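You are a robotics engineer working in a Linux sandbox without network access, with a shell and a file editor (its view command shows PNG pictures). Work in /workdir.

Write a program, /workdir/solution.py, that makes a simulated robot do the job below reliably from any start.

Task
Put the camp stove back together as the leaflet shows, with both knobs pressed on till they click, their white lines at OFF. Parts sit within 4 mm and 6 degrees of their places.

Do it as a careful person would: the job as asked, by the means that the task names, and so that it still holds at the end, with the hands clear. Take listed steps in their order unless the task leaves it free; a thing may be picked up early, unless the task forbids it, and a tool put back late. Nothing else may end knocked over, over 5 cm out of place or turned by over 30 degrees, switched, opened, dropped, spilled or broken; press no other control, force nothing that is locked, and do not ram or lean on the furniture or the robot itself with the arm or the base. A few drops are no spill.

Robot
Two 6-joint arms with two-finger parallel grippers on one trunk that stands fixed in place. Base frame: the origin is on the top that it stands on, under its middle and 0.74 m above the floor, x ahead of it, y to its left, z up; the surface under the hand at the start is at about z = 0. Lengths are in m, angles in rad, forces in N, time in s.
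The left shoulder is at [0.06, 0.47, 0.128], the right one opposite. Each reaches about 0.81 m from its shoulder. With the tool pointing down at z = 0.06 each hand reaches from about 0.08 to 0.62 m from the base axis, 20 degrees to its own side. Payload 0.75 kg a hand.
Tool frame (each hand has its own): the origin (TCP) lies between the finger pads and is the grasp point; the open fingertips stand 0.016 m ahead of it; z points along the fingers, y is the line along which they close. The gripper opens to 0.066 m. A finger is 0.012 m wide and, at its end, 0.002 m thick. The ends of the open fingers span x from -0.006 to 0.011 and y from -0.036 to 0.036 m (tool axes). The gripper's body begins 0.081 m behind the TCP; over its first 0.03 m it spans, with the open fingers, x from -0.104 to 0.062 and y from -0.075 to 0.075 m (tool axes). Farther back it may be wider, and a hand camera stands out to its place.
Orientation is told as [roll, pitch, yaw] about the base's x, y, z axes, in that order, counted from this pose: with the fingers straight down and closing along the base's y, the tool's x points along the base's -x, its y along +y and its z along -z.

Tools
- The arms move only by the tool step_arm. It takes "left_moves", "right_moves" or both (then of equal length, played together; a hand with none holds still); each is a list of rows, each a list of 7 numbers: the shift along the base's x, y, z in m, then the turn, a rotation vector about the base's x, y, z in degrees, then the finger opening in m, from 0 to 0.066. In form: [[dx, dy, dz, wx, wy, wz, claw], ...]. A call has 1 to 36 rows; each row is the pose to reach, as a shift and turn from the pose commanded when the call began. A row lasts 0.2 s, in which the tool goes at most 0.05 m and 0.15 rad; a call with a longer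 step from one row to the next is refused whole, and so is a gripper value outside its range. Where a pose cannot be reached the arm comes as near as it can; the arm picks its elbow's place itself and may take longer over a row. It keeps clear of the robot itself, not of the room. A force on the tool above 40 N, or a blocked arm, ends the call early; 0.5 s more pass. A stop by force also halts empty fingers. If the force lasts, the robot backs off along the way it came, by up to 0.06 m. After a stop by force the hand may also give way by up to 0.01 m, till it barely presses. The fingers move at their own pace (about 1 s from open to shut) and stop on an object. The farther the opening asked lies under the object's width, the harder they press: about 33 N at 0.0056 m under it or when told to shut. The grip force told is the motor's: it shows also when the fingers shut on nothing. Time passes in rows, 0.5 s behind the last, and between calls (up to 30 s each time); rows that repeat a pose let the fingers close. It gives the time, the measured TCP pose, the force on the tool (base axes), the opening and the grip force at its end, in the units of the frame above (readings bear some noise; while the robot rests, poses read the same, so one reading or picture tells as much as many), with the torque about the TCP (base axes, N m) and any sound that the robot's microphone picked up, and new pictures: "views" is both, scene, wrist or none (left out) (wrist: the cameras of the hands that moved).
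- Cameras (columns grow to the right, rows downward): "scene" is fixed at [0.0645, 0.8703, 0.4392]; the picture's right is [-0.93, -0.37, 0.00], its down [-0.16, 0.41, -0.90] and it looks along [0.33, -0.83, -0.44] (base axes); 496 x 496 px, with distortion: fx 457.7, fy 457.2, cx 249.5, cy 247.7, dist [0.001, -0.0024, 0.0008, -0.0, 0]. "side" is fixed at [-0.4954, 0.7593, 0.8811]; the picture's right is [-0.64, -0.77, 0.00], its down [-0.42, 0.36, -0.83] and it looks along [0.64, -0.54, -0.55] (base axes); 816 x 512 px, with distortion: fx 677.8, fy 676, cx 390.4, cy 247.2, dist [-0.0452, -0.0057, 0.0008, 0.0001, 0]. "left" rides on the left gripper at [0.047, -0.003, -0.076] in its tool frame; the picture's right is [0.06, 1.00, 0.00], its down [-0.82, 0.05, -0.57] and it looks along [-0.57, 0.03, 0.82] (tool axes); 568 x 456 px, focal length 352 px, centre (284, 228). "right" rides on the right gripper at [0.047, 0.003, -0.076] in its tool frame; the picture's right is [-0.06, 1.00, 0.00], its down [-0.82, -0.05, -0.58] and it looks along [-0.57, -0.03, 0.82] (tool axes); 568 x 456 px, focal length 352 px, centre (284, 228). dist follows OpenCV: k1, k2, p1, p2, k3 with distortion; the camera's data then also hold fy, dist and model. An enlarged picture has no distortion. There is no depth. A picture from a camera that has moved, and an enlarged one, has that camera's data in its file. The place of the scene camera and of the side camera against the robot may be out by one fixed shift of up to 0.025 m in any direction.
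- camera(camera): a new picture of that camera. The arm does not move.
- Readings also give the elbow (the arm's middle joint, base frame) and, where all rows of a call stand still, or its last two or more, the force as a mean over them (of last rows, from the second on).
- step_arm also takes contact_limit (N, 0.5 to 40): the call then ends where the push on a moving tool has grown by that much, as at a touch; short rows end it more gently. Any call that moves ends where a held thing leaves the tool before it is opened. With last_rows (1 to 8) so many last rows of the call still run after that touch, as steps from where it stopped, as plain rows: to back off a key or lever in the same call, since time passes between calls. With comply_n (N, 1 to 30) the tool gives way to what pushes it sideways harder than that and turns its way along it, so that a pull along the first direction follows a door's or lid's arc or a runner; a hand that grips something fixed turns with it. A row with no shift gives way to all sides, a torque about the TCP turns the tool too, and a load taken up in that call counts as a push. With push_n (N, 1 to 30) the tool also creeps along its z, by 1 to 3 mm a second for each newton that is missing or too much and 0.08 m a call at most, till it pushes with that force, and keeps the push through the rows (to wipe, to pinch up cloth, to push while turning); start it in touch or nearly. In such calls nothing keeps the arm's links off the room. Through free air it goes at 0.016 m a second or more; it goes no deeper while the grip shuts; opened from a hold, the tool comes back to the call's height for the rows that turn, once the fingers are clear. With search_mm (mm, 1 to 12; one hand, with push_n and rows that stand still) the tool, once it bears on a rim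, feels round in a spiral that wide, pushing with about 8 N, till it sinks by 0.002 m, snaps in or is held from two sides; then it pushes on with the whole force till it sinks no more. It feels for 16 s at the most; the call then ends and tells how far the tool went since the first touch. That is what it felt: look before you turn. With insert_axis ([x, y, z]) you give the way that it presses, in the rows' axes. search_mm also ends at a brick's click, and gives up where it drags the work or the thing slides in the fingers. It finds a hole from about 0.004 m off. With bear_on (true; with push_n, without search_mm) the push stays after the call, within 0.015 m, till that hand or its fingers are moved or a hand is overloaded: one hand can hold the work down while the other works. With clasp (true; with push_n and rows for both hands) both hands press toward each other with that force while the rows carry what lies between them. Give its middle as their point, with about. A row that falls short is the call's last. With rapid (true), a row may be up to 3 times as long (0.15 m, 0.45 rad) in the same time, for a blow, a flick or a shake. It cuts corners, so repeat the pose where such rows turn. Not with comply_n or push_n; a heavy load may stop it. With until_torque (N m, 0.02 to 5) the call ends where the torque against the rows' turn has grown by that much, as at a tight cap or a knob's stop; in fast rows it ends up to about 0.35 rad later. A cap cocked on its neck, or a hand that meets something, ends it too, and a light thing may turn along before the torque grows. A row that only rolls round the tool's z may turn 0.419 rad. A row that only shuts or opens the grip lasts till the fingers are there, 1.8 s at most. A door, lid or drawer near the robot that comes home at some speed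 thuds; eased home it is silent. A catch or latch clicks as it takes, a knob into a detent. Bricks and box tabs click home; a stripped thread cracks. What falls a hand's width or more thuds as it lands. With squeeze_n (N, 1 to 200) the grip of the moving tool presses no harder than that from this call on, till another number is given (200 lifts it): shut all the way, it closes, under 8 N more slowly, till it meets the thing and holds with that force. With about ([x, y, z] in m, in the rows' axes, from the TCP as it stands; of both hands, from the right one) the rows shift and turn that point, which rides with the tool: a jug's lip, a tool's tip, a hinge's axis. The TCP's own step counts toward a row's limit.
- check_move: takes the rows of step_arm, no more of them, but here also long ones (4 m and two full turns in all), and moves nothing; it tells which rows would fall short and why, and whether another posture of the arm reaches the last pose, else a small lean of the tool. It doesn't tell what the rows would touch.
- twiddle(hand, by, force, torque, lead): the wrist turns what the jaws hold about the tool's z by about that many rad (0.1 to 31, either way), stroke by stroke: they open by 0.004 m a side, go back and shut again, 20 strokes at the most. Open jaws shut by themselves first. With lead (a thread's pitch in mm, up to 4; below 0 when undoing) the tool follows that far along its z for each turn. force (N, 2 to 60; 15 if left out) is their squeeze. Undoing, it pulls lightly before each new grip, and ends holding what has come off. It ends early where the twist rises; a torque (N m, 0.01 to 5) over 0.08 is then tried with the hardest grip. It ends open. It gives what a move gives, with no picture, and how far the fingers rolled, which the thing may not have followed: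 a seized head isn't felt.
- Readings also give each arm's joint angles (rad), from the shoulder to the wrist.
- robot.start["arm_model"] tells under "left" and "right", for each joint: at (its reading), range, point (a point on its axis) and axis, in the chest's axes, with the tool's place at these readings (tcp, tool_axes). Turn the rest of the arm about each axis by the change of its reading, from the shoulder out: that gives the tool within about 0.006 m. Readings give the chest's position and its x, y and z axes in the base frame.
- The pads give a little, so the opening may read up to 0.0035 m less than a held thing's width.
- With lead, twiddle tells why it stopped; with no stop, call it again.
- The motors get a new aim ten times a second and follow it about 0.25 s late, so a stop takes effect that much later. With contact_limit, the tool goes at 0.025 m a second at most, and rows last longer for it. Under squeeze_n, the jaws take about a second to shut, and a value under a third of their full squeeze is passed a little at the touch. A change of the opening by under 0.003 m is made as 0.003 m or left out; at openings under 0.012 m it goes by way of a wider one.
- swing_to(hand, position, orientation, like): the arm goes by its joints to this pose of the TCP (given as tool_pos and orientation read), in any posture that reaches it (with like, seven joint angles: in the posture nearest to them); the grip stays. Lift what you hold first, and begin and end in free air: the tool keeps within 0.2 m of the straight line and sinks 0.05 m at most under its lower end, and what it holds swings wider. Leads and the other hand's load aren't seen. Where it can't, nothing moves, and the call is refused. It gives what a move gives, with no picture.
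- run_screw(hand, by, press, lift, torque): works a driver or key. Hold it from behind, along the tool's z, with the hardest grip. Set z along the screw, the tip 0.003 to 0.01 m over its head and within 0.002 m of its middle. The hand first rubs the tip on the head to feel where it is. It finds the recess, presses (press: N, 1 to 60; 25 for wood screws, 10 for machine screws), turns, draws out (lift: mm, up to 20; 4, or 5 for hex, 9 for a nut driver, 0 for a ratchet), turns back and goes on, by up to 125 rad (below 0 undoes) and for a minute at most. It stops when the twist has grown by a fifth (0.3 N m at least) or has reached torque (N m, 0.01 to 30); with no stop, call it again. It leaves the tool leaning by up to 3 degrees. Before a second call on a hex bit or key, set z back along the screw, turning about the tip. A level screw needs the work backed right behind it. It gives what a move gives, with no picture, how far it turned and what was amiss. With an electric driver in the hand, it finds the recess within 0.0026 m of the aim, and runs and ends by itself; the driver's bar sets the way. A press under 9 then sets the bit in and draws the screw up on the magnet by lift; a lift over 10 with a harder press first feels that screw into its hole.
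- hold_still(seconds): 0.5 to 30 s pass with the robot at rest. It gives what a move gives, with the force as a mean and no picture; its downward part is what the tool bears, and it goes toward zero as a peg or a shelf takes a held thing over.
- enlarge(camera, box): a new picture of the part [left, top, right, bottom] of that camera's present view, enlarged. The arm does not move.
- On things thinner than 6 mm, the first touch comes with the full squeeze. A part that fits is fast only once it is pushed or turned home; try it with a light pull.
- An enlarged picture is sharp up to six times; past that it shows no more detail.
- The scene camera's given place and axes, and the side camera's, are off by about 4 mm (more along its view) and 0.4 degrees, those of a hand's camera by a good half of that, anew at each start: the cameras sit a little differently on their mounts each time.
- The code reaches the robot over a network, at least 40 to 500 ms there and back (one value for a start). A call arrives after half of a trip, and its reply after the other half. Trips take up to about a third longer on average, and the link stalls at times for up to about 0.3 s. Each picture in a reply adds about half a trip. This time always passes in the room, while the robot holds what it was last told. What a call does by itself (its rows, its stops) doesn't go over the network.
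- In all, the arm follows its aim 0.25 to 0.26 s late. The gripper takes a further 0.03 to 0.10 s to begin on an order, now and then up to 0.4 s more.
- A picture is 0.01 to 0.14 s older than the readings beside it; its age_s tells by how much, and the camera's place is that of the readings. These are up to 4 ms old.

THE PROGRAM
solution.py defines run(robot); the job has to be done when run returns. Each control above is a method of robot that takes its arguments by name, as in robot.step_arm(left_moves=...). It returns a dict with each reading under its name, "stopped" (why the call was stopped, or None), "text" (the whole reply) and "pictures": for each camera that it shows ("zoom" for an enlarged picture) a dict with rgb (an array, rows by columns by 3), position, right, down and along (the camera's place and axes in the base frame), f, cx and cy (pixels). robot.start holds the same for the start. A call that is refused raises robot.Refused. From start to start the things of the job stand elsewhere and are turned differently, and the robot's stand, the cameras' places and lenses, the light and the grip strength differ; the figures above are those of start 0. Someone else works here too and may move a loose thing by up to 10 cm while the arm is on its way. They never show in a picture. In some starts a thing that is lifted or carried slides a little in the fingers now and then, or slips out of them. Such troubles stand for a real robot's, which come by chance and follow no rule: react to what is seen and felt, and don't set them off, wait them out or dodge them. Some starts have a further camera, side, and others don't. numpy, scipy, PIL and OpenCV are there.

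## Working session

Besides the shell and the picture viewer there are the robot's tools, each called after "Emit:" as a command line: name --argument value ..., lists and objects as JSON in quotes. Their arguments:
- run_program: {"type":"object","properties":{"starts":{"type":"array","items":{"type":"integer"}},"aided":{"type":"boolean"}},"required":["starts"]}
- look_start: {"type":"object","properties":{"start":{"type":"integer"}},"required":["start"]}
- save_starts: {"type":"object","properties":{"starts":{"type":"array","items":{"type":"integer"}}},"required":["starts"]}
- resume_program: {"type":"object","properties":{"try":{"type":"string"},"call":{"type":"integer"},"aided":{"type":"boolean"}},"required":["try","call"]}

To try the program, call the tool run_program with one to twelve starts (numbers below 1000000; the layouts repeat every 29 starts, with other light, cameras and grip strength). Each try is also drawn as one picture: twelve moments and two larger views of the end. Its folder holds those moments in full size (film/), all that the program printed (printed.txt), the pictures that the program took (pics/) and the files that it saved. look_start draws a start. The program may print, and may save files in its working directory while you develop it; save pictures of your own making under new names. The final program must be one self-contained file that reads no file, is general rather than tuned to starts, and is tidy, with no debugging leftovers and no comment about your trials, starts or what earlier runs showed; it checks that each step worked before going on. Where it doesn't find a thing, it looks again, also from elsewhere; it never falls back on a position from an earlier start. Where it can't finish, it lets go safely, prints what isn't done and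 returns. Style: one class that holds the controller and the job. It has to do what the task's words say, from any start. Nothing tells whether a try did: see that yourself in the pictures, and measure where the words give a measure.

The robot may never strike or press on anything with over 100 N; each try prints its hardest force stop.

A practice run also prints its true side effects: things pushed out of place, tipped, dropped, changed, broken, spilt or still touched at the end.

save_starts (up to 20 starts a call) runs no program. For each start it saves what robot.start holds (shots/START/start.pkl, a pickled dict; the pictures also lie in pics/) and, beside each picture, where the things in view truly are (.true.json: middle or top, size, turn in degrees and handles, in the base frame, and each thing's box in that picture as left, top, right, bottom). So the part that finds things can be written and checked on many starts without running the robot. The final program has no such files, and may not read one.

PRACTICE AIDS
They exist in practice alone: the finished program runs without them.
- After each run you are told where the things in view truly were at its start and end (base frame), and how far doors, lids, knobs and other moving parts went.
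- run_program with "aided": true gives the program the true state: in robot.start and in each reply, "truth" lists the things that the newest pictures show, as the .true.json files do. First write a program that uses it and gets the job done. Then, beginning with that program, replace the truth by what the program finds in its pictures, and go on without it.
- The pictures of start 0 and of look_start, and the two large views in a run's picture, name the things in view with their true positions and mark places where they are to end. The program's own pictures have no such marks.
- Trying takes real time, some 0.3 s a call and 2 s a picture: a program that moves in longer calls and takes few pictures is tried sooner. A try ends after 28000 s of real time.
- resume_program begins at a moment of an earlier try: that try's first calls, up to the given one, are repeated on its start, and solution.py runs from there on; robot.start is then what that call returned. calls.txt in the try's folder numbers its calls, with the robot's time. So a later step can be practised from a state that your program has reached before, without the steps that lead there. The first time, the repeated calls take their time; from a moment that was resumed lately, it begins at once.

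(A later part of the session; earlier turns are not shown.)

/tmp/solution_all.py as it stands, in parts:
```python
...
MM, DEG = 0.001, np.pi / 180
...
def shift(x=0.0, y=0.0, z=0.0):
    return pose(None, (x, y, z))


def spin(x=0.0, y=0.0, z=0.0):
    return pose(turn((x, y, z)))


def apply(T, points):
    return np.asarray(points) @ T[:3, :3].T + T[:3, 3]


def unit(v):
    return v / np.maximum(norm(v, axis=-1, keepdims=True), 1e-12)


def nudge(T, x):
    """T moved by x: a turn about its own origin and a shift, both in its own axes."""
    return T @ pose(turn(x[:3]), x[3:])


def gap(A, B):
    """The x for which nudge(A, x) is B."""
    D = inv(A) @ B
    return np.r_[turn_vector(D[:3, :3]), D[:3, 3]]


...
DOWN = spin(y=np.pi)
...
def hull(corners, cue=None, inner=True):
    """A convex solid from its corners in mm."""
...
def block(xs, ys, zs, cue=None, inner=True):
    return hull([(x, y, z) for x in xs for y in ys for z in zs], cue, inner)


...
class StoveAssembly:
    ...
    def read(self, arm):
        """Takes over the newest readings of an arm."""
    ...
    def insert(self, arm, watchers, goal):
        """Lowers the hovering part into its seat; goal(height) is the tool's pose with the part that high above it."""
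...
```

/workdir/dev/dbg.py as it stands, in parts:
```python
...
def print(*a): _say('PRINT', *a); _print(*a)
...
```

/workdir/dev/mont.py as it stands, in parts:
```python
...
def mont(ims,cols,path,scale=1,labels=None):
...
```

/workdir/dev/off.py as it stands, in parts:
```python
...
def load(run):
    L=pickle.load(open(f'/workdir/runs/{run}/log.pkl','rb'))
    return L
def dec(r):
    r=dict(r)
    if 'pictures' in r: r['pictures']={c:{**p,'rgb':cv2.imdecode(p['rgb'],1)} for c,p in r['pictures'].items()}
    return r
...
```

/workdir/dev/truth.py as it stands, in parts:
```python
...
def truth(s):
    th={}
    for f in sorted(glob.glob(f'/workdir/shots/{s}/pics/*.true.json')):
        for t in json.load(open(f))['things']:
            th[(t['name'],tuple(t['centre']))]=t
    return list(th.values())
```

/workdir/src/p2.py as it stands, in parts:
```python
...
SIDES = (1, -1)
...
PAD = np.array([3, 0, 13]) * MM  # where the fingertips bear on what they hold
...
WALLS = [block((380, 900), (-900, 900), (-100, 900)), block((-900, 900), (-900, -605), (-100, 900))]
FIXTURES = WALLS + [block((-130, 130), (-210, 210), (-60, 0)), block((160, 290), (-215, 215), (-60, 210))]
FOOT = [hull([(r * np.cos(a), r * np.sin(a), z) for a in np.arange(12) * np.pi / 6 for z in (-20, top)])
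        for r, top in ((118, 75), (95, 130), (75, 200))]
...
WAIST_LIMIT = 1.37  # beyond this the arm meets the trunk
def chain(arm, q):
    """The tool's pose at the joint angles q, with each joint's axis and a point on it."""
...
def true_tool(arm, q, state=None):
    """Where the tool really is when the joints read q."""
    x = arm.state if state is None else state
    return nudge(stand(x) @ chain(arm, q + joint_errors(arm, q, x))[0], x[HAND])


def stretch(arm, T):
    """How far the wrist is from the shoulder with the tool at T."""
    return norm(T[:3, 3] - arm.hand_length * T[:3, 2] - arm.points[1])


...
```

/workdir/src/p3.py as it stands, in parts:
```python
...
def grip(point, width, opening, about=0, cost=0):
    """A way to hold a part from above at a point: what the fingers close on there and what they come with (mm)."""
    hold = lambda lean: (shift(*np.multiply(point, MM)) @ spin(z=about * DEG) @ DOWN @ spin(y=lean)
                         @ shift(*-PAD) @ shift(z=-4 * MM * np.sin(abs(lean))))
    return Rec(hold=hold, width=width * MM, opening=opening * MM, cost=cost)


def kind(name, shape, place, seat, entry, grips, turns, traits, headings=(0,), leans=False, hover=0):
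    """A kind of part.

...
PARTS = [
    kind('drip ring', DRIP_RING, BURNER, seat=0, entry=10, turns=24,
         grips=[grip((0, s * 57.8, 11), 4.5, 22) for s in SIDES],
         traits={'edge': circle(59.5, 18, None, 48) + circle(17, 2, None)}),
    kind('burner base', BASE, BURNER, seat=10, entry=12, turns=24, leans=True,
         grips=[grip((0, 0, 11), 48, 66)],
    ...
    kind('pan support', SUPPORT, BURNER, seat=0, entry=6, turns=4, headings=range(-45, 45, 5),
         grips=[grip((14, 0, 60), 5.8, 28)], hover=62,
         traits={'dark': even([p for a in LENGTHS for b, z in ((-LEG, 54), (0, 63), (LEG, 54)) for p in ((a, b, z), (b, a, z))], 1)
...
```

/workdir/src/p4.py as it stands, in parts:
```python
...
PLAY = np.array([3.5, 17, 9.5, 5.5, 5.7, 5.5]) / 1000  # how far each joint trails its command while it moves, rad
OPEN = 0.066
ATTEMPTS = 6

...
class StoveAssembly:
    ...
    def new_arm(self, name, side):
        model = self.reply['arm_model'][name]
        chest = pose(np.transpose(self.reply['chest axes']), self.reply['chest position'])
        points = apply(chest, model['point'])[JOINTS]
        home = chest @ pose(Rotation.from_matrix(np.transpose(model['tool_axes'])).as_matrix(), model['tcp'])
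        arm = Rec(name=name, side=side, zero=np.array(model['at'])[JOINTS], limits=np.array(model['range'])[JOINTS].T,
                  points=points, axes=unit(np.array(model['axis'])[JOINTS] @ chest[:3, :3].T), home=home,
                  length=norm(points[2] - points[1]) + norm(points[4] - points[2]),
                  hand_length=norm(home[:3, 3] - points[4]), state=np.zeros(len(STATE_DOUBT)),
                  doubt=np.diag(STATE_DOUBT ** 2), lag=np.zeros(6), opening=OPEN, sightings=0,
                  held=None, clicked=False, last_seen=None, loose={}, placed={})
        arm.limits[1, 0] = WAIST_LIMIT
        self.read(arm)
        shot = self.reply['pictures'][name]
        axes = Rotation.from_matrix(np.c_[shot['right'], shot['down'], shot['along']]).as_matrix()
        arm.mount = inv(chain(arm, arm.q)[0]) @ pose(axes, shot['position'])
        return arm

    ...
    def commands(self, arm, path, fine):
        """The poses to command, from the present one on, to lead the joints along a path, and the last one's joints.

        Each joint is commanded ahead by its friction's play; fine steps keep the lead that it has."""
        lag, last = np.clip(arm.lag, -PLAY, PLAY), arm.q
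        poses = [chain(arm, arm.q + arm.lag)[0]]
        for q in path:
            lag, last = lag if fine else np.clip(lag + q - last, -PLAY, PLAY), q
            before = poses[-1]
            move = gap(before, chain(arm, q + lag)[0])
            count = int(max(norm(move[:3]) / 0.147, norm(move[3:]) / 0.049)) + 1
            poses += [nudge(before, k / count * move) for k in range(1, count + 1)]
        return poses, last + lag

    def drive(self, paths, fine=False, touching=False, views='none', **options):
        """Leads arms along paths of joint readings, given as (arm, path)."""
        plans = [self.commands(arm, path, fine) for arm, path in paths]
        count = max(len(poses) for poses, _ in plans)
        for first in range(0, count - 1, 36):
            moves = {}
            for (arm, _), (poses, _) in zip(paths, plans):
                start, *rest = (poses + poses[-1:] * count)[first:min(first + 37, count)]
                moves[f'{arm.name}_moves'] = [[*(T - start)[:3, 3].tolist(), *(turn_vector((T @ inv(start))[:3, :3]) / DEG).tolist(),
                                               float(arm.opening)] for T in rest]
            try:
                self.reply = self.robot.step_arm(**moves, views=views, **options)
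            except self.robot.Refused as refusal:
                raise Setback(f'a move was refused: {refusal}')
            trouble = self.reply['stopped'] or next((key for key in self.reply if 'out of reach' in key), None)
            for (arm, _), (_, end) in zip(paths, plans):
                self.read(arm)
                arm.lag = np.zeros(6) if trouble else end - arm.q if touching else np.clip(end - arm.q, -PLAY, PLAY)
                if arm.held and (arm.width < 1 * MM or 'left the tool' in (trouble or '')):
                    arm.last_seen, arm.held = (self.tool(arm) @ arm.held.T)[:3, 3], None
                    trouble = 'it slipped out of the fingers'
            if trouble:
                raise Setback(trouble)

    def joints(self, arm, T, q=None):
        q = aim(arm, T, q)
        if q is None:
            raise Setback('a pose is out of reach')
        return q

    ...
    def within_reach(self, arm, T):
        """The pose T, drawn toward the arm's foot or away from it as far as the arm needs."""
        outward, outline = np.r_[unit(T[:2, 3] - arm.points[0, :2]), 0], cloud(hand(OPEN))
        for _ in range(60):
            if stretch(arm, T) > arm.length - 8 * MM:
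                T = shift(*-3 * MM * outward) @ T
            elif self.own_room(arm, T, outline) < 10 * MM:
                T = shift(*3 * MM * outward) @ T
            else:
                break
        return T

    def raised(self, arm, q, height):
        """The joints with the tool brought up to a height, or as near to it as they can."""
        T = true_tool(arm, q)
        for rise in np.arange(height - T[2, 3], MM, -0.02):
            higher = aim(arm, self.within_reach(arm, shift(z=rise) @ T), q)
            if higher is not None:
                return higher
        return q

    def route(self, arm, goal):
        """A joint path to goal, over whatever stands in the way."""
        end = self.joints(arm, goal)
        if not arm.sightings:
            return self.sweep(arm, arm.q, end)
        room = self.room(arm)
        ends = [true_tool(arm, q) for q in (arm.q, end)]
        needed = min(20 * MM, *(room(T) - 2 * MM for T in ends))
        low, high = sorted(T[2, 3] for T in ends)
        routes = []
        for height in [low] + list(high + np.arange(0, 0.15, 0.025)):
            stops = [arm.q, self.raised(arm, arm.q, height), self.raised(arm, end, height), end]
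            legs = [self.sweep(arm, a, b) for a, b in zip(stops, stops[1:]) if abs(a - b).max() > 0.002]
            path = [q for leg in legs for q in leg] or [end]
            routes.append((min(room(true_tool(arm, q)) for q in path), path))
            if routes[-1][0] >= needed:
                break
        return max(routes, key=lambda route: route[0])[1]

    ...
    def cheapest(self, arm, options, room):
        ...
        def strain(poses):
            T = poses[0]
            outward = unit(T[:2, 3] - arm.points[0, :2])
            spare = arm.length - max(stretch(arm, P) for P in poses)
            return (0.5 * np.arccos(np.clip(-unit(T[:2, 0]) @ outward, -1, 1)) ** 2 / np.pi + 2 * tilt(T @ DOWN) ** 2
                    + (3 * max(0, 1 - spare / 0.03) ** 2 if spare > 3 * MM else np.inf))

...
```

```bash
cd /workdir && grep -n -A70 "DONE right knob" runs/016_start0/trace.txt | cut -c1-220 | head -90
```

```text
170:#357 t438 install DONE right knob
171-#360 t443 refit m0.79 [589.  316.2   6.7] tilt 1 head 89
172-#360 t443 plan left wind shield w3 lean -10 pick -91 place 0
173-#363 t448 refit m0.42 [588.8 316.1   7. ] tilt 1 head 90
174-#369 t453 approach short 1.7 aside 1.2
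175-   #372 step_arm None {'left hand out of reach, approached as far as the arm can': 'row 7 (row 7: joint 5 at its end (1 is at the shoulder); short by 0.019 m and 0.0 rad)'}
176-#372 place SETBACK left hand out of reach, approached as far as the arm can
177-#384 t468 approach short 0.8 aside 1.0
178-#390 t477 search left wind shield False
179-#392 t480 search left wind shield False
180-#394 t482 search left wind shield [590.1 316.7   4.9] tilt 0 head 89
181-#396 t485 refit m0.80 [589.5 316.8   6.4] tilt 0 head 89
182-#396 t485 plan left wind shield w3 lean -10 pick -91 place 0
183-#399 t490 refit m0.47 [589.4 316.9   6.6] tilt 1 head 90
184-#405 t495 approach short 1.9 aside 1.9
185-   #408 step_arm None {'left hand out of reach, approached as far as the arm can': 'row 10 (row 10: joint 5 at its end (1 is at the shoulder); short by 0.009 m and 0.07 rad)'}
186-#408 place SETBACK left hand out of reach, approached as far as the arm can
187-#421 t512 approach short -0.2 aside 3.1
188-#427 t522 search left wind shield False
189-#429 t524 search left wind shield False
190-#431 t526 search left wind shield [591.9 314.8   6.5] tilt 4 head 90
191-#433 t529 refit m0.80 [592.  315.1   7.1] tilt 4 head 90
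192-#433 t529 plan left wind shield w3 lean -0 pick -90 place 0
193-#436 t534 refit m0.68 [592.  314.9   6.9] tilt 4 head 89
194-#444 t541 approach short 0.6 aside 1.0
195-   #447 step_arm None {'left hand out of reach, approached as far as the arm can': 'row 16 (row 16: joint 5 at its end (1 is at the shoulder); short by 0.008 m and 0.07 rad)'}
196-#447 place SETBACK left hand out of reach, approached as far as the arm can
197-#459 t560 approach short 0.5 aside 0.5
198-#465 t571 search left wind shield False
199-#467 t573 search left wind shield False
200-#469 t576 search left wind shield [594.7 324.4   3. ] tilt 4 head 89
201-#471 t579 refit m0.55 [592.2 324.1   7.8] tilt 5 head 89
202-#471 t579 plan left wind shield w3 lean -0 pick -91 place 0
203-#474 t584 refit m0.53 [592.6 323.5   7.1] tilt 5 head 89
204-#485 t593 approach short -0.1 aside 0.3
205-   #488 step_arm None {'left hand out of reach, approached as far as the arm can': 'row 18 (row 18: joint 5 at its end (1 is at the shoulder); short by 0.018 m and 0.14 rad)'}
206-#488 place SETBACK left hand out of reach, approached as far as the arm can
207-#501 t613 approach short 24.3 aside 2.2
208-#507 t624 search left wind shield [590.  315.5   6.6] tilt 4 head 89
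209-#509 t626 refit m0.76 [589.9 315.4   6.9] tilt 4 head 89
210-#509 t626 plan left wind shield w3 lean -30 pick -89 place 0
211-#512 t632 refit m0.46 [589.8 315.5   6.9] tilt 4 head 90
212-#519 t637 approach short 1.0 aside 1.0
213-   #522 step_arm None {'left hand out of reach, approached as far as the arm can': 'row 8 (row 8: joint 5 at its end (1 is at the shoulder); short by 0.01 m and 0.07 rad)'}
214-#522 place SETBACK left hand out of reach, approached as far as the arm can
215-#537 t655 approach short 0.3 aside 0.8
216-#543 t665 search left wind shield [589.8 314.9   6.9] tilt 4 head 89
217-#545 t668 refit m0.78 [590.2 315.8   6.9] tilt 4 head 89
218-#545 t668 plan left wind shield w3 lean -30 pick -90 place 0
219-#548 t673 refit m0.61 [590.1 315.9   6.7] tilt 4 head 90
220-#555 t679 approach short 0.8 aside 1.6
221-   #558 step_arm None {'left hand out of reach, approached as far as the arm can': 'row 6 (row 6: the arm is stretched; short by 0.011 m and 0.0 rad)'}
222-#558 place SETBACK left hand out of reach, approached as far as the arm can
223-#572 t696 approach short 0.8 aside 1.0
224-   #577 step_arm None {'left hand out of reach, approached as far as the arm can': 'row 9 (row 9: the arm is stretched; short by 0.005 m and 0.07 rad)'}
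225-#577 locate SETBACK left hand out of reach, approached as far as the arm can
226-#583 t711 search left wind shield [590.1 314.3   6.4] tilt 4 head 89
227-#585 t714 refit m0.78 [590.  314.7   6.5] tilt 4 head 89
228-#585 t714 plan left wind shield w3 lean -30 pick -90 place 0
229-#588 t719 refit m0.48 [589.9 314.7   6.6] tilt 4 head 90
230-#595 t725 approach short -2.3 aside 1.8
231-   #598 step_arm None {'left hand out of reach, approached as far as the arm can': 'row 8 (row 8: joint 5 at its end (1 is at the shoulder); short by 0.009 m and 0.07 rad)'}
232-#598 place SETBACK left hand out of reach, approached as far as the arm can
233-#610 t740 approach short 0.3 aside 0.5
234-#616 t750 search left wind shield [589.8 314.6   5.9] tilt 4 head 89
235-#618 t753 refit m0.77 [590.  314.3   7. ] tilt 4 head 89
236-#618 t753 plan left wind shield w3 lean -30 pick -90 place 0
237-#621 t758 refit m0.60 [589.9 314.3   6.9] tilt 4 head 89
238-#627 t763 approach short -1.7 aside 2.2
239-#631 t773 measure_held True m0.86 w2.3 rot[ 1.1 29.9 -0.1] pos[-40.8   1.8 -79.8] off rot[4.6 0.3 0.1] pos[-0.9  5.8 68.8]
240-#637 t778 approach short 0.8 aside 1.2
```

View /workdir/start0/pics/000_side.png

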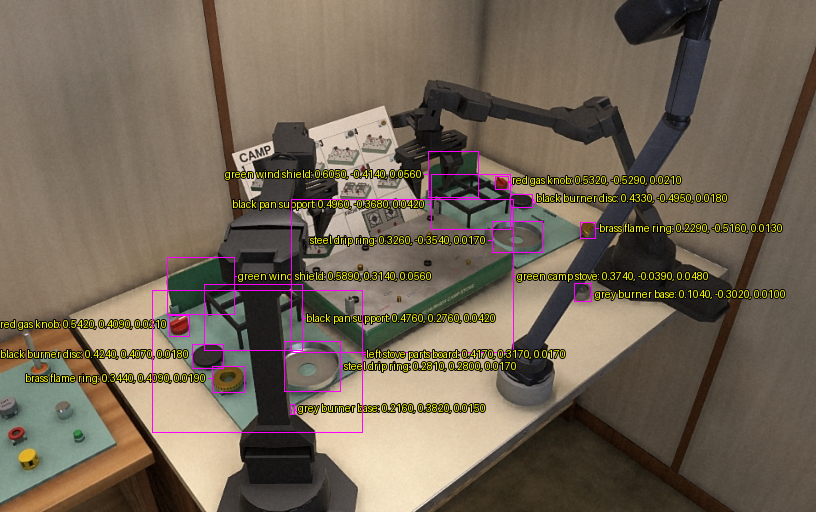

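```bash
cd /workdir && cat dev/truth.py; python - <<'E'
import sys; sys.path.insert(0,'dev')
from truth import truth
for s in (0,7):
  for t in truth(s): print({k:v for k,v in t.items() if k not in('box',)})
  print()
E
```

```text
import json,glob,pickle
def truth(s):
    th={}
    for f in sorted(glob.glob(f'/workdir/shots/{s}/pics/*.true.json')):
        for t in json.load(open(f))['things']:
            th[(t['name'],tuple(t['centre']))]=t
    return list(th.values())
{'name': 'steel drip ring', 'centre': [0.281, 0.28, 0.017], 'size': [0.12, 0.12, 0.018], 'yaw': 89.0, 'tilt': 0, 'foot_top_z': [0.008, 0.026]}
{'name': 'grey burner base', 'centre': [0.216, 0.382, 0.015], 'size': [0.048, 0.048, 0.019], 'yaw': -101.0, 'tilt': 14, 'foot_top_z': [-0.001, 0.031]}
{'name': 'brass flame ring', 'centre': [0.344, 0.409, 0.019], 'size': [0.054, 0.054, 0.017], 'yaw': -91.0, 'tilt': 0, 'foot_top_z': [0.01, 0.027]}
{'name': 'black burner disc', 'centre': [0.424, 0.407, 0.018], 'size': [0.057, 0.057, 0.015], 'yaw': -91.0, 'tilt': 0, 'foot_top_z': [0.01, 0.025]}
{'name': 'black pan support', 'centre': [0.476, 0.276, 0.042], 'size': [0.14, 0.14, 0.068], 'yaw': -91.0, 'tilt': 0, 'foot_top_z': [0.008, 0.076]}
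{'name': 'green wind shield', 'centre': [0.589, 0.314, 0.056], 'size': [0.003, 0.17, 0.095], 'yaw': -1.0, 'tilt': 0, 'foot_top_z': [0.008, 0.103]}
{'name': 'steel drip ring', 'centre': [0.326, -0.354, 0.017], 'size': [0.12, 0.12, 0.018], 'yaw': -93.0, 'tilt': 0, 'foot_top_z': [0.008, 0.026]}
{'name': 'grey burner base', 'centre': [0.104, -0.302, 0.01], 'size': [0.048, 0.048, 0.019], 'yaw': -42.0, 'tilt': 0, 'foot_top_z': [0.0, 0.019]}
{'name': 'brass flame ring', 'centre': [0.229, -0.516, 0.013], 'size': [0.054, 0.054, 0.017], 'yaw': 29.0, 'tilt': 16, 'foot_top_z': [-0.004, 0.03]}
{'name': 'black burner disc', 'centre': [0.433, -0.495, 0.018], 'size': [0.057, 0.057, 0.015], 'yaw': -93.0, 'tilt': 0, 'foot_top_z': [0.01, 0.025]}
{'name': 'black pan support', 'centre': [0.496, -0.368, 0.042], 'size': [0.14, 0.14, 0.068], 'yaw': -93.0, 'tilt': 0, 'foot_top_z': [0.008, 0.076]}
{'name': 'green wind shield', 'centre': [0.605, -0.414, 0.056], 'size': [0.003, 0.17, 0.095], 'yaw': -3.0, 'tilt': 0, 'foot_top_z': [0.008, 0.103]}
{'name': 'red gas knob', 'centre': [0.542, 0.409, 0.021], 'size': [0.036, 0.036, 0.025], 'yaw': -177.0, 'tilt': 0, 'foot_top_z': [0.008, 0.033]}
{'name': 'red gas knob', 'centre': [0.532, -0.529, 0.021], 'size': [0.036, 0.036, 0.025], 'yaw': -106.0, 'tilt': 0, 'foot_top_z': [0.008, 0.033]}
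{'name': 'green camp stove', 'centre': [0.374, -0.039, 0.048], 'size': [0.42, 0.26, 0.095], 'yaw': -90.0, 'tilt': 0, 'foot_top_z': [0.0, 0.095]}
{'name': 'left stove parts board', 'centre': [0.417, 0.317, 0.017], 'size': [0.25, 0.38, 0.033], 'yaw': -91.0, 'tilt': 0, 'foot_top_z': [0.0, 0.033]}

{'name': 'steel drip ring', 'centre': [0.281, 0.268, 0.017], 'size': [0.12, 0.12, 0.018], 'yaw': 4.0, 'tilt': 0, 'foot_top_z': [0.008, 0.026]}
{'name': 'grey burner base', 'centre': [0.138, 0.323, 0.01], 'size': [0.048, 0.048, 0.019], 'yaw': -54.0, 'tilt': 0, 'foot_top_z': [0.0, 0.019]}
{'name': 'brass flame ring', 'centre': [0.321, 0.421, 0.019], 'size': [0.054, 0.054, 0.017], 'yaw': -87.0, 'tilt': 0, 'foot_top_z': [0.01, 0.027]}
{'name': 'black burner disc', 'centre': [0.401, 0.425, 0.018], 'size': [0.057, 0.057, 0.015], 'yaw': -87.0, 'tilt': 0, 'foot_top_z': [0.01, 0.025]}
{'name': 'black pan support', 'centre': [0.462, 0.298, 0.042], 'size': [0.14, 0.14, 0.068], 'yaw': -87.0, 'tilt': 0, 'foot_top_z': [0.008, 0.076]}
{'name': 'green wind shield', 'centre': [0.572, 0.344, 0.056], 'size': [0.003, 0.17, 0.095], 'yaw': 3.0, 'tilt': 0, 'foot_top_z': [0.008, 0.103]}
{'name': 'steel drip ring', 'centre': [0.271, -0.41, 0.017], 'size': [0.12, 0.12, 0.018], 'yaw': -87.0, 'tilt': 0, 'foot_top_z': [0.008, 0.026]}
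{'name': 'grey burner base', 'centre': [0.097, -0.265, 0.01], 'size': [0.048, 0.048, 0.019], 'yaw': -18.0, 'tilt': 0, 'foot_top_z': [0.0, 0.019]}
{'name': 'brass flame ring', 'centre': [0.273, -0.517, 0.017], 'size': [0.054, 0.054, 0.017], 'yaw': 111.0, 'tilt': 3, 'foot_top_z': [0.007, 0.028]}
{'name': 'black burner disc', 'centre': [0.393, -0.538, 0.018], 'size': [0.057, 0.057, 0.015], 'yaw': -87.0, 'tilt': 0, 'foot_top_z': [0.01, 0.025]}
{'name': 'black pan support', 'centre': [0.441, -0.405, 0.042], 'size': [0.14, 0.14, 0.068], 'yaw': -87.0, 'tilt': 0, 'foot_top_z': [0.008, 0.076]}
{'name': 'green wind shield', 'centre': [0.555, -0.438, 0.056], 'size': [0.003, 0.17, 0.095], 'yaw': 3.0, 'tilt': 0, 'foot_top_z': [0.008, 0.103]}
{'name': 'red gas knob', 'centre': [0.485, 0.411, 0.021], 'size': [0.036, 0.036, 0.025], 'yaw': 74.0, 'tilt': 0, 'foot_top_z': [0.008, 0.033]}
{'name': 'red gas knob', 'centre': [0.496, -0.526, 0.021], 'size': [0.036, 0.036, 0.025], 'yaw': 132.0, 'tilt': 0, 'foot_top_z': [0.008, 0.033]}
{'name': 'green camp stove', 'centre': [0.324, -0.039, 0.048], 'size': [0.42, 0.26, 0.095], 'yaw': -90.0, 'tilt': 0, 'foot_top_z': [0.0, 0.095]}
{'name': 'stove leaflet', 'centre': [0.578, -0.03, 0.133], 'size': [0.42, 0.193, 0.265], 'yaw': -91.0, 'tilt': 0, 'foot_top_z': [0.0, 0.265]}
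```

```bash
cd /workdir && grep -n -A40 "DONE right knob" runs/016_start4/trace.txt | cut -c1-200; cat dev/pics.py; cat dev/mont.py
```

```text
169:#347 t474 install DONE right knob
170-#350 t480 refit m0.80 [615.4 420.2   6.8] tilt 0 head 99
171-#350 t480 plan left wind shield w3 lean -20 pick -81 place 0
172-#353 t485 refit m0.55 [615.3 420.2   6.4] tilt 1 head 99
173-#358 t490 approach short -1.8 aside 0.6
174-#362 t499 measure_held True m0.91 w2.3 rot[ 1.1 19.5 -0.2] pos[-28.7   1.8 -84.8] off rot[ 4.9  0.5 -0.5] pos[ 1.8  6.3 72. ]
175-#367 t504 approach short 0.5 aside 0.4
176-#368 t505 measure_held True m0.89 w2.3 rot[ 0.7 19.5 -0.6] pos[-28.7   1.6 -85.2] off rot[-0.8 -0.5  0. ] pos[ 0.3  0.1 44.1]
177-#370 t507 approach short 0.2 aside 1.1
178-#373 t512 measure_held True m0.81 w2.3 rot[ 0.5 20.6 -1.4] pos[-30.3   2.  -84.5] off rot[-1.9 -0.7 -0.8] pos[ 0.2  1.2 -0.6]
179-#377 placed rot[1.1 0.7 1.4] pos[-0.4  4.2 -1. ] 0.65
180-#380 t523 refit m0.54 [394.3 212.6  59.5] tilt 4 head -1
181-#380 t523 plan left wind shield w3 lean -0 pick -1 place 0
182-#383 t528 refit m0.61 [389.4 213.5  62.6] tilt 3 head 0
183-#391 t536 approach short -0.4 aside 0.4
184-#395 t542 measure_held True m0.79 w2.3 rot[1.8 0.3 0.6] pos[  0.2   2.4 -93.4] off rot[ 1.3 -0.1  0.7] pos[ 4.8  0.6 63.3]
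185-#399 t546 approach short -0.3 aside 0.8
186-#400 t547 measure_held True m0.93 w2.3 rot[ 1.2  0.1 -0. ] pos[  0.2   2.1 -93.6] off rot[-0.7 -0.2 -0.4] pos[ 0.2  0.5 43.4]
187-#402 t549 approach short -0.3 aside 0.6
188-#405 t554 measure_held True m0.86 w2.3 rot[1.9 0.5 0.1] pos[ -0.5   3.2 -94.1] off rot[-0.7 -0.7 -0. ] pos[-0.3  1.7 -1.1]
189-#409 placed rot[0.5 0.  0.5] pos[-0.5  3.2 -1.6] 0.75
190-#410 t562 install DONE left wind shield
191-#413 t567 refit m0.66 [ 605.1 -364.     8.4] tilt 1 head 88
192-#413 t567 plan right wind shield w3 lean -10 pick 88 place 0
193-#416 t572 refit m0.56 [ 605.9 -362.6    7.1] tilt 1 head 88
194-#421 t577 approach short 0.4 aside 0.7
195-#425 t587 measure_held True m0.90 w2.3 rot[-1.5  9.9 -0.1] pos[-17.3  -2.5 -90.3] off rot[-4.5  0.6 -0.3] pos[ 0.1 -4.9 67.5]
196-#429 t591 approach short 0.4 aside 0.8
197-#430 t592 measure_held True m0.92 w2.3 rot[-1.9  9.8 -0. ] pos[-17.3  -3.1 -90.6] off rot[ 0.1 -0.2  0.4] pos[ 0.4 -1.3 43.9]
198-#432 t594 approach short 0.1 aside 1.2
199-#435 t599 measure_held True m0.87 w2.3 rot[-3.3 10.5 -0.1] pos[-18.3  -5.1 -90.6] off rot[-0.4 -0.7 -0.1] pos[-0.  -3.2 -0.5]
200-#439 placed rot[-0.8  0.1 -0.1] pos[-0.9 -4.1 -1.7] 0.81
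201-#442 t611 refit m0.65 [ 395.1 -181.6   59.8] tilt 2 head 2
202-#442 t611 plan right wind shield w3 lean -0 pick 2 place 0
203-#445 t616 refit m0.67 [ 391.2 -181.4   61.1] tilt 1 head 1
204-#453 t623 approach short 0.5 aside 0.4
205-#457 t630 measure_held True m0.90 w2.3 rot[-1.6  0.9 -0.1] pos[  1.4  -2.6 -93.2] off rot[-1.4  0.2  0.2] pos[ 5.4 -1.9 65. ]
206-#461 t634 approach short 0.2 aside 0.8
207-#462 t635 measure_held True m0.92 w2.3 rot[-1.6  1.8 -0.1] pos[ -0.9  -2.7 -98.5] off rot[-0.2  0.8 -0.6] pos[-3.1  0.5 38.7]
208-#462 t635 approach short 0.7 aside 3.1
209-#462 t635 insert FAILED
import sys,pickle,cv2,numpy as np
sys.path.insert(0,'/workdir/dev')
from mont import mont
run,A,B=sys.argv[1],int(sys.argv[2]),int(sys.argv[3]); scale=float(sys.argv[4]) if len(sys.argv)>4 else .8
L=pickle.load(open(f'/workdir/runs/{run}/log.pkl','rb')); ims=[];lab=[]
for i in range(A,min(B+1,len(L))):
    for c,p in L[i][2].get('pictures',{}).items():
        ims.append((255*(cv2.imdecode(p['rgb'],1)/255)**.7).astype(np.uint8)); lab.append(f'{i} {c}')
mont(ims,min(len(ims),int(1750/(568*scale))),'/tmp/a.png',scale,lab)
import cv2,numpy as np,pickle,sys
def mont(ims,cols,path,scale=1,labels=None):
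    out=[]
    h=max(i.shape[0] for i in ims); w=max(i.shape[1] for i in ims)
    for k,i in enumerate(ims):
        c=np.zeros((h,w,3),np.uint8); c[:i.shape[0],:i.shape[1]]=i if i.ndim==3 else i[...,None]
        c=cv2.resize(c,None,fx=scale,fy=scale,interpolation=cv2.INTER_AREA if scale<1 else cv2.INTER_CUBIC)
        if labels is not None: cv2.putText(c,str(labels[k]),(4,16),0,.5,(255,0,255),2 if scale>=1 else 1)
        out.append(c)
    while len(out)%cols: out.append(np.zeros_like(out[0]))
    cv2.imwrite(path,np.vstack([np.hstack(out[i:i+cols]) for i in range(0,len(out),cols)])[...,::-1])
```

```bash
cd /workdir && python - <<'E'
exec(open('/workdir/dev/off.py').read())
L=load('016_start4')
ims=[];lab=[]
for i in (400,405,409):
    for c,p in dec(L[i][2])['pictures'].items():
        ims.append((255*(p['rgb']/255)**.7).astype(np.uint8)); lab.append(f'{i} {c}')
mont([ims[k] for k in (0,2,4,1,3,5)],3,'/tmp/a.png',1.0,[lab[k] for k in (0,2,4,1,3,5)])
E
```

```text
(no output)
```

View /tmp/a.png

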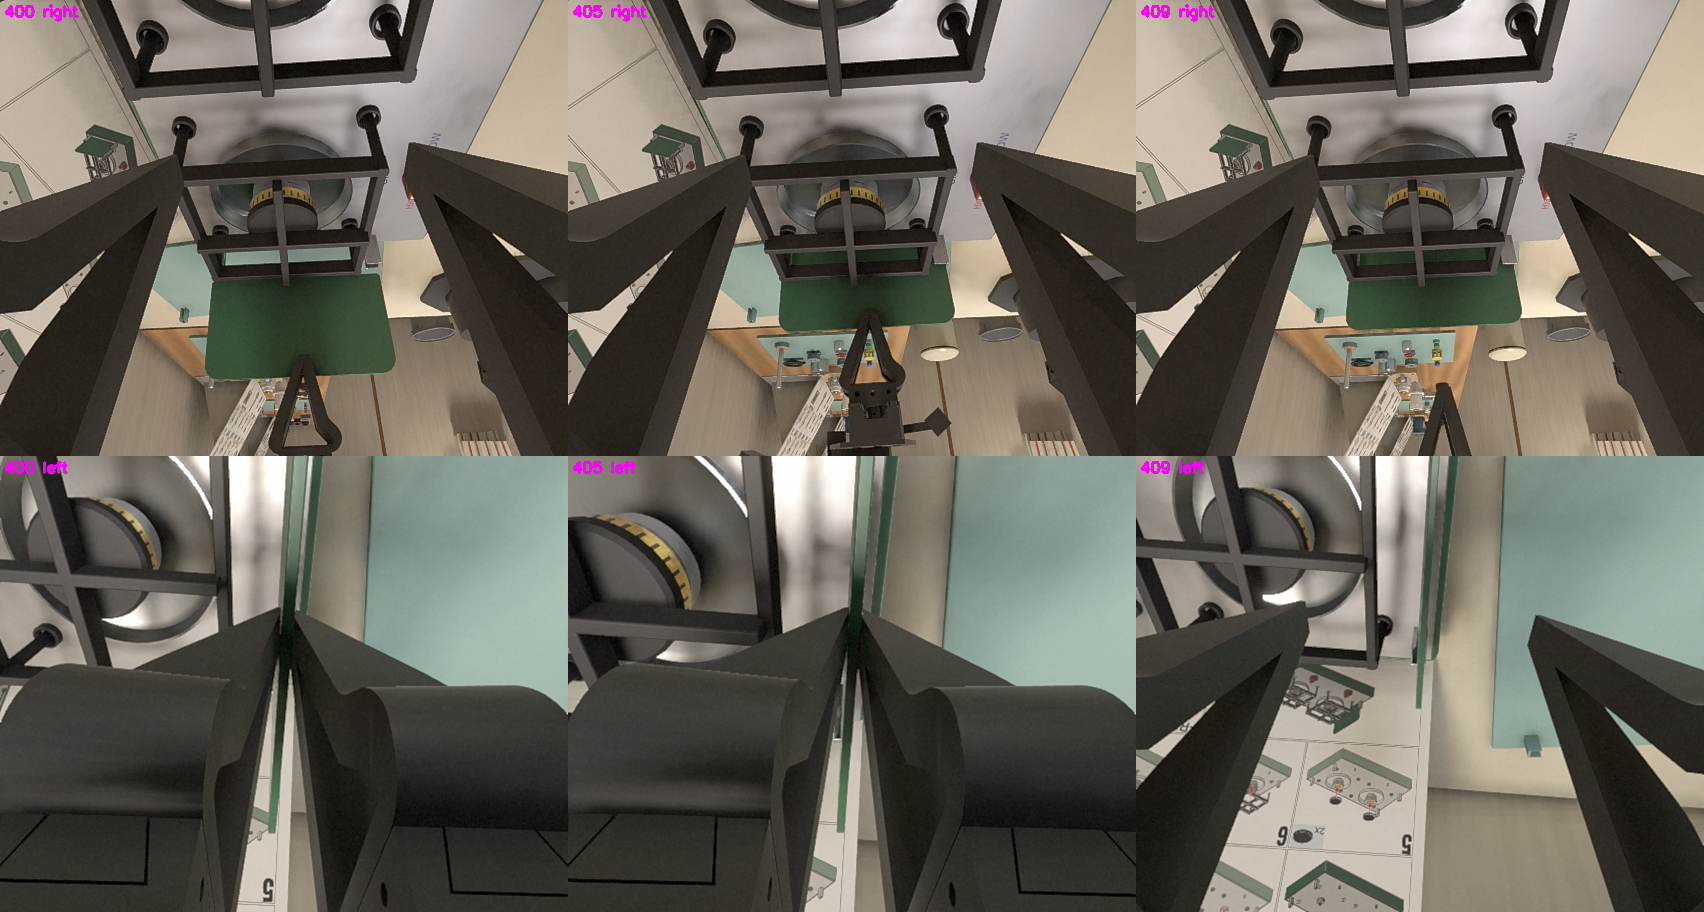

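```bash
cd /workdir && cp -r src src_v016 && python - <<'E'
import re
def sub(f,a,b):
    s=open(f).read(); assert s.count(a)==1,(f,a,s.count(a)); open(f,'w').write(s.replace(a,b))
p2,p3,p4='src/p2.py','src/p3.py','src/p4.py'
# 1 sag
sub(p4,"OPEN = 0.066\n","DROOP = 0.045  # how much lower the tool hangs for each metre of reach\nOPEN = 0.066\n")
sub(p4,'''        """The poses to command, from the present one on, to lead the joints along a path, and the last one's joints.

        Each joint is commanded ahead by its friction's play; fine steps keep the lead that it has."""
        lag, last = np.clip(arm.lag, -PLAY, PLAY), arm.q
        poses = [chain(arm, arm.q + arm.lag)[0]]
        for q in path:
            lag, last = lag if fine else np.clip(lag + q - last, -PLAY, PLAY), q
            before = poses[-1]
            move = gap(before, chain(arm, q + lag)[0])
            count = int(max(norm(move[:3]) / 0.147, norm(move[3:]) / 0.049)) + 1
            poses += [nudge(before, k / count * move) for k in range(1, count + 1)]
        return poses, last + lag
''','''        """The poses to command, from the present one on, to lead the joints along a path, and the lead at its end.

        Each joint is commanded ahead by its friction's play; fine steps keep the lead that it has."""
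        def command(q):
            T = chain(arm, q)[0]
            return shift(z=DROOP * norm(T[:2, 3] - arm.points[0, :2])) @ T

        lag, last, poses = np.clip(arm.lag, -PLAY, PLAY), arm.q, [command(arm.q + arm.lag)]
        for q in path:
            lag, last = lag if fine else np.clip(lag + q - last, -PLAY, PLAY), q
            before = poses[-1]
            move = gap(before, command(q + lag))
            count = int(max(norm(move[:3]) / 0.147, norm(move[3:]) / 0.049)) + 1
            poses += [nudge(before, k / count * move) for k in range(1, count + 1)]
        return poses, lag
''')
sub(p4,'''            for (arm, _), (_, end) in zip(paths, plans):
                self.read(arm)
                arm.lag = np.zeros(6) if trouble else end - arm.q if touching else np.clip(end - arm.q, -PLAY, PLAY)
''','''            for (arm, path), (_, lead) in zip(paths, plans):
                self.read(arm)
                arm.lag = np.zeros(6) if trouble else path[-1] + lead - arm.q
                if not trouble and not touching:
                    arm.lag = np.where((abs(lead) >= PLAY) & (not fine), lead, np.clip(arm.lag, -PLAY, PLAY))
''')
# 2 route
sub(p2,'''FIXTURES = WALLS + [block((-130, 130), (-210, 210), (-60, 0)), block((160, 290), (-215, 215), (-60, 210))]''',
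'''FIXTURES = WALLS + [block((-130, 130), (-210, 210), (-60, 0)),
                    hull([(x, s * 228, z) for s in SIDES for x, z in ((145, -60), (295, 210), (360, 210), (360, -60))])]''')
sub(p4,"stretch(arm, T) > arm.length - 8 * MM:","stretch(arm, T) > arm.length - 22 * MM:")
sub(p4,"if spare > 3 * MM else np.inf","if spare > 8 * MM else np.inf")
sub(p4,"        arm.limits[1, 0] = WAIST_LIMIT\n","        arm.limits[1, [0, 4]] = WAIST_LIMIT, arm.limits[1, 4] - 0.06\n")
sub(p4,'''    def raised(self, arm, q, height):
        """The joints with the tool brought up to a height, or as near to it as they can."""
        T = true_tool(arm, q)
''','''    def raised(self, arm, q, height, inward=0):
        """The joints with the tool drawn inward and brought up to a height, or as near to it as they can."""
        T = true_tool(arm, q)
        T = shift(*-inward * unit(T[:2, 3] - arm.points[0, :2])) @ T
''')
sub(p4,"for rise in np.arange(height - T[2, 3], MM, -0.02):","for rise in [*np.arange(height - T[2, 3], MM, -0.02), 0]:")
sub(p4,'''        routes = []
        for height in [low] + list(high + np.arange(0, 0.15, 0.025)):
            stops = [arm.q, self.raised(arm, arm.q, height), self.raised(arm, end, height), end]
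''','''        ways = [(height, inward) for height in [low, *(high + np.arange(0, 0.15, 0.025))] for inward in (0, 0.06, 0.12)]
        routes = []
        for height, inward in sorted(ways, key=lambda way: way[0] + 0.7 * way[1]):
            up, down = (q if T[2, 3] >= height else self.raised(arm, q, height) for q, T in zip((arm.q, end), ends))
            middle = [self.raised(arm, (up + down) / 2, height, inward)] if inward else []
            stops = [arm.q, up, *middle, down, end]
''')
# 4 support grip
sub(p3,'''    """A way to hold a part from above at a point: what the fingers close on there and what they come with (mm)."""
    hold = lambda lean: (shift(*np.multiply(point, MM)) @ spin(z=about * DEG) @ DOWN @ spin(y=lean)
                         @ shift(*-PAD) @ shift(z=-4 * MM * np.sin(abs(lean))))
''','''    """A way to hold a part from above at a point: what the fingers close on there and what they come with (mm).

    The point is mirrored where the hand would else lean over the part's middle."""
    def hold(lean):
        x, y, z = np.multiply(point, MM)
        return (shift(x if lean >= 0 else -x, y, z) @ spin(z=about * DEG) @ DOWN @ spin(y=lean)
                @ shift(*-PAD) @ shift(z=-4 * MM * np.sin(abs(lean))))
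''')
sub(p3,"grip((14, 0, 60), 5.8, 28)","grip((15, 0, 60), 5.8, 28)")
E
python - <<'E'
exec(open('/workdir/dev/off.py').read())
h=PARTS[4].grips[0].hold
for l in (20,-20): T=h(l*DEG); print(l, apply(T,PAD)*1000, apply(T,(0,0,-.05))*1000)
E
```

```text
20 [15.47  0.   61.29] [ 39.83   0.   119.46]
-20 [-15.47   0.    61.29] [-34.2    0.   121.51]
```

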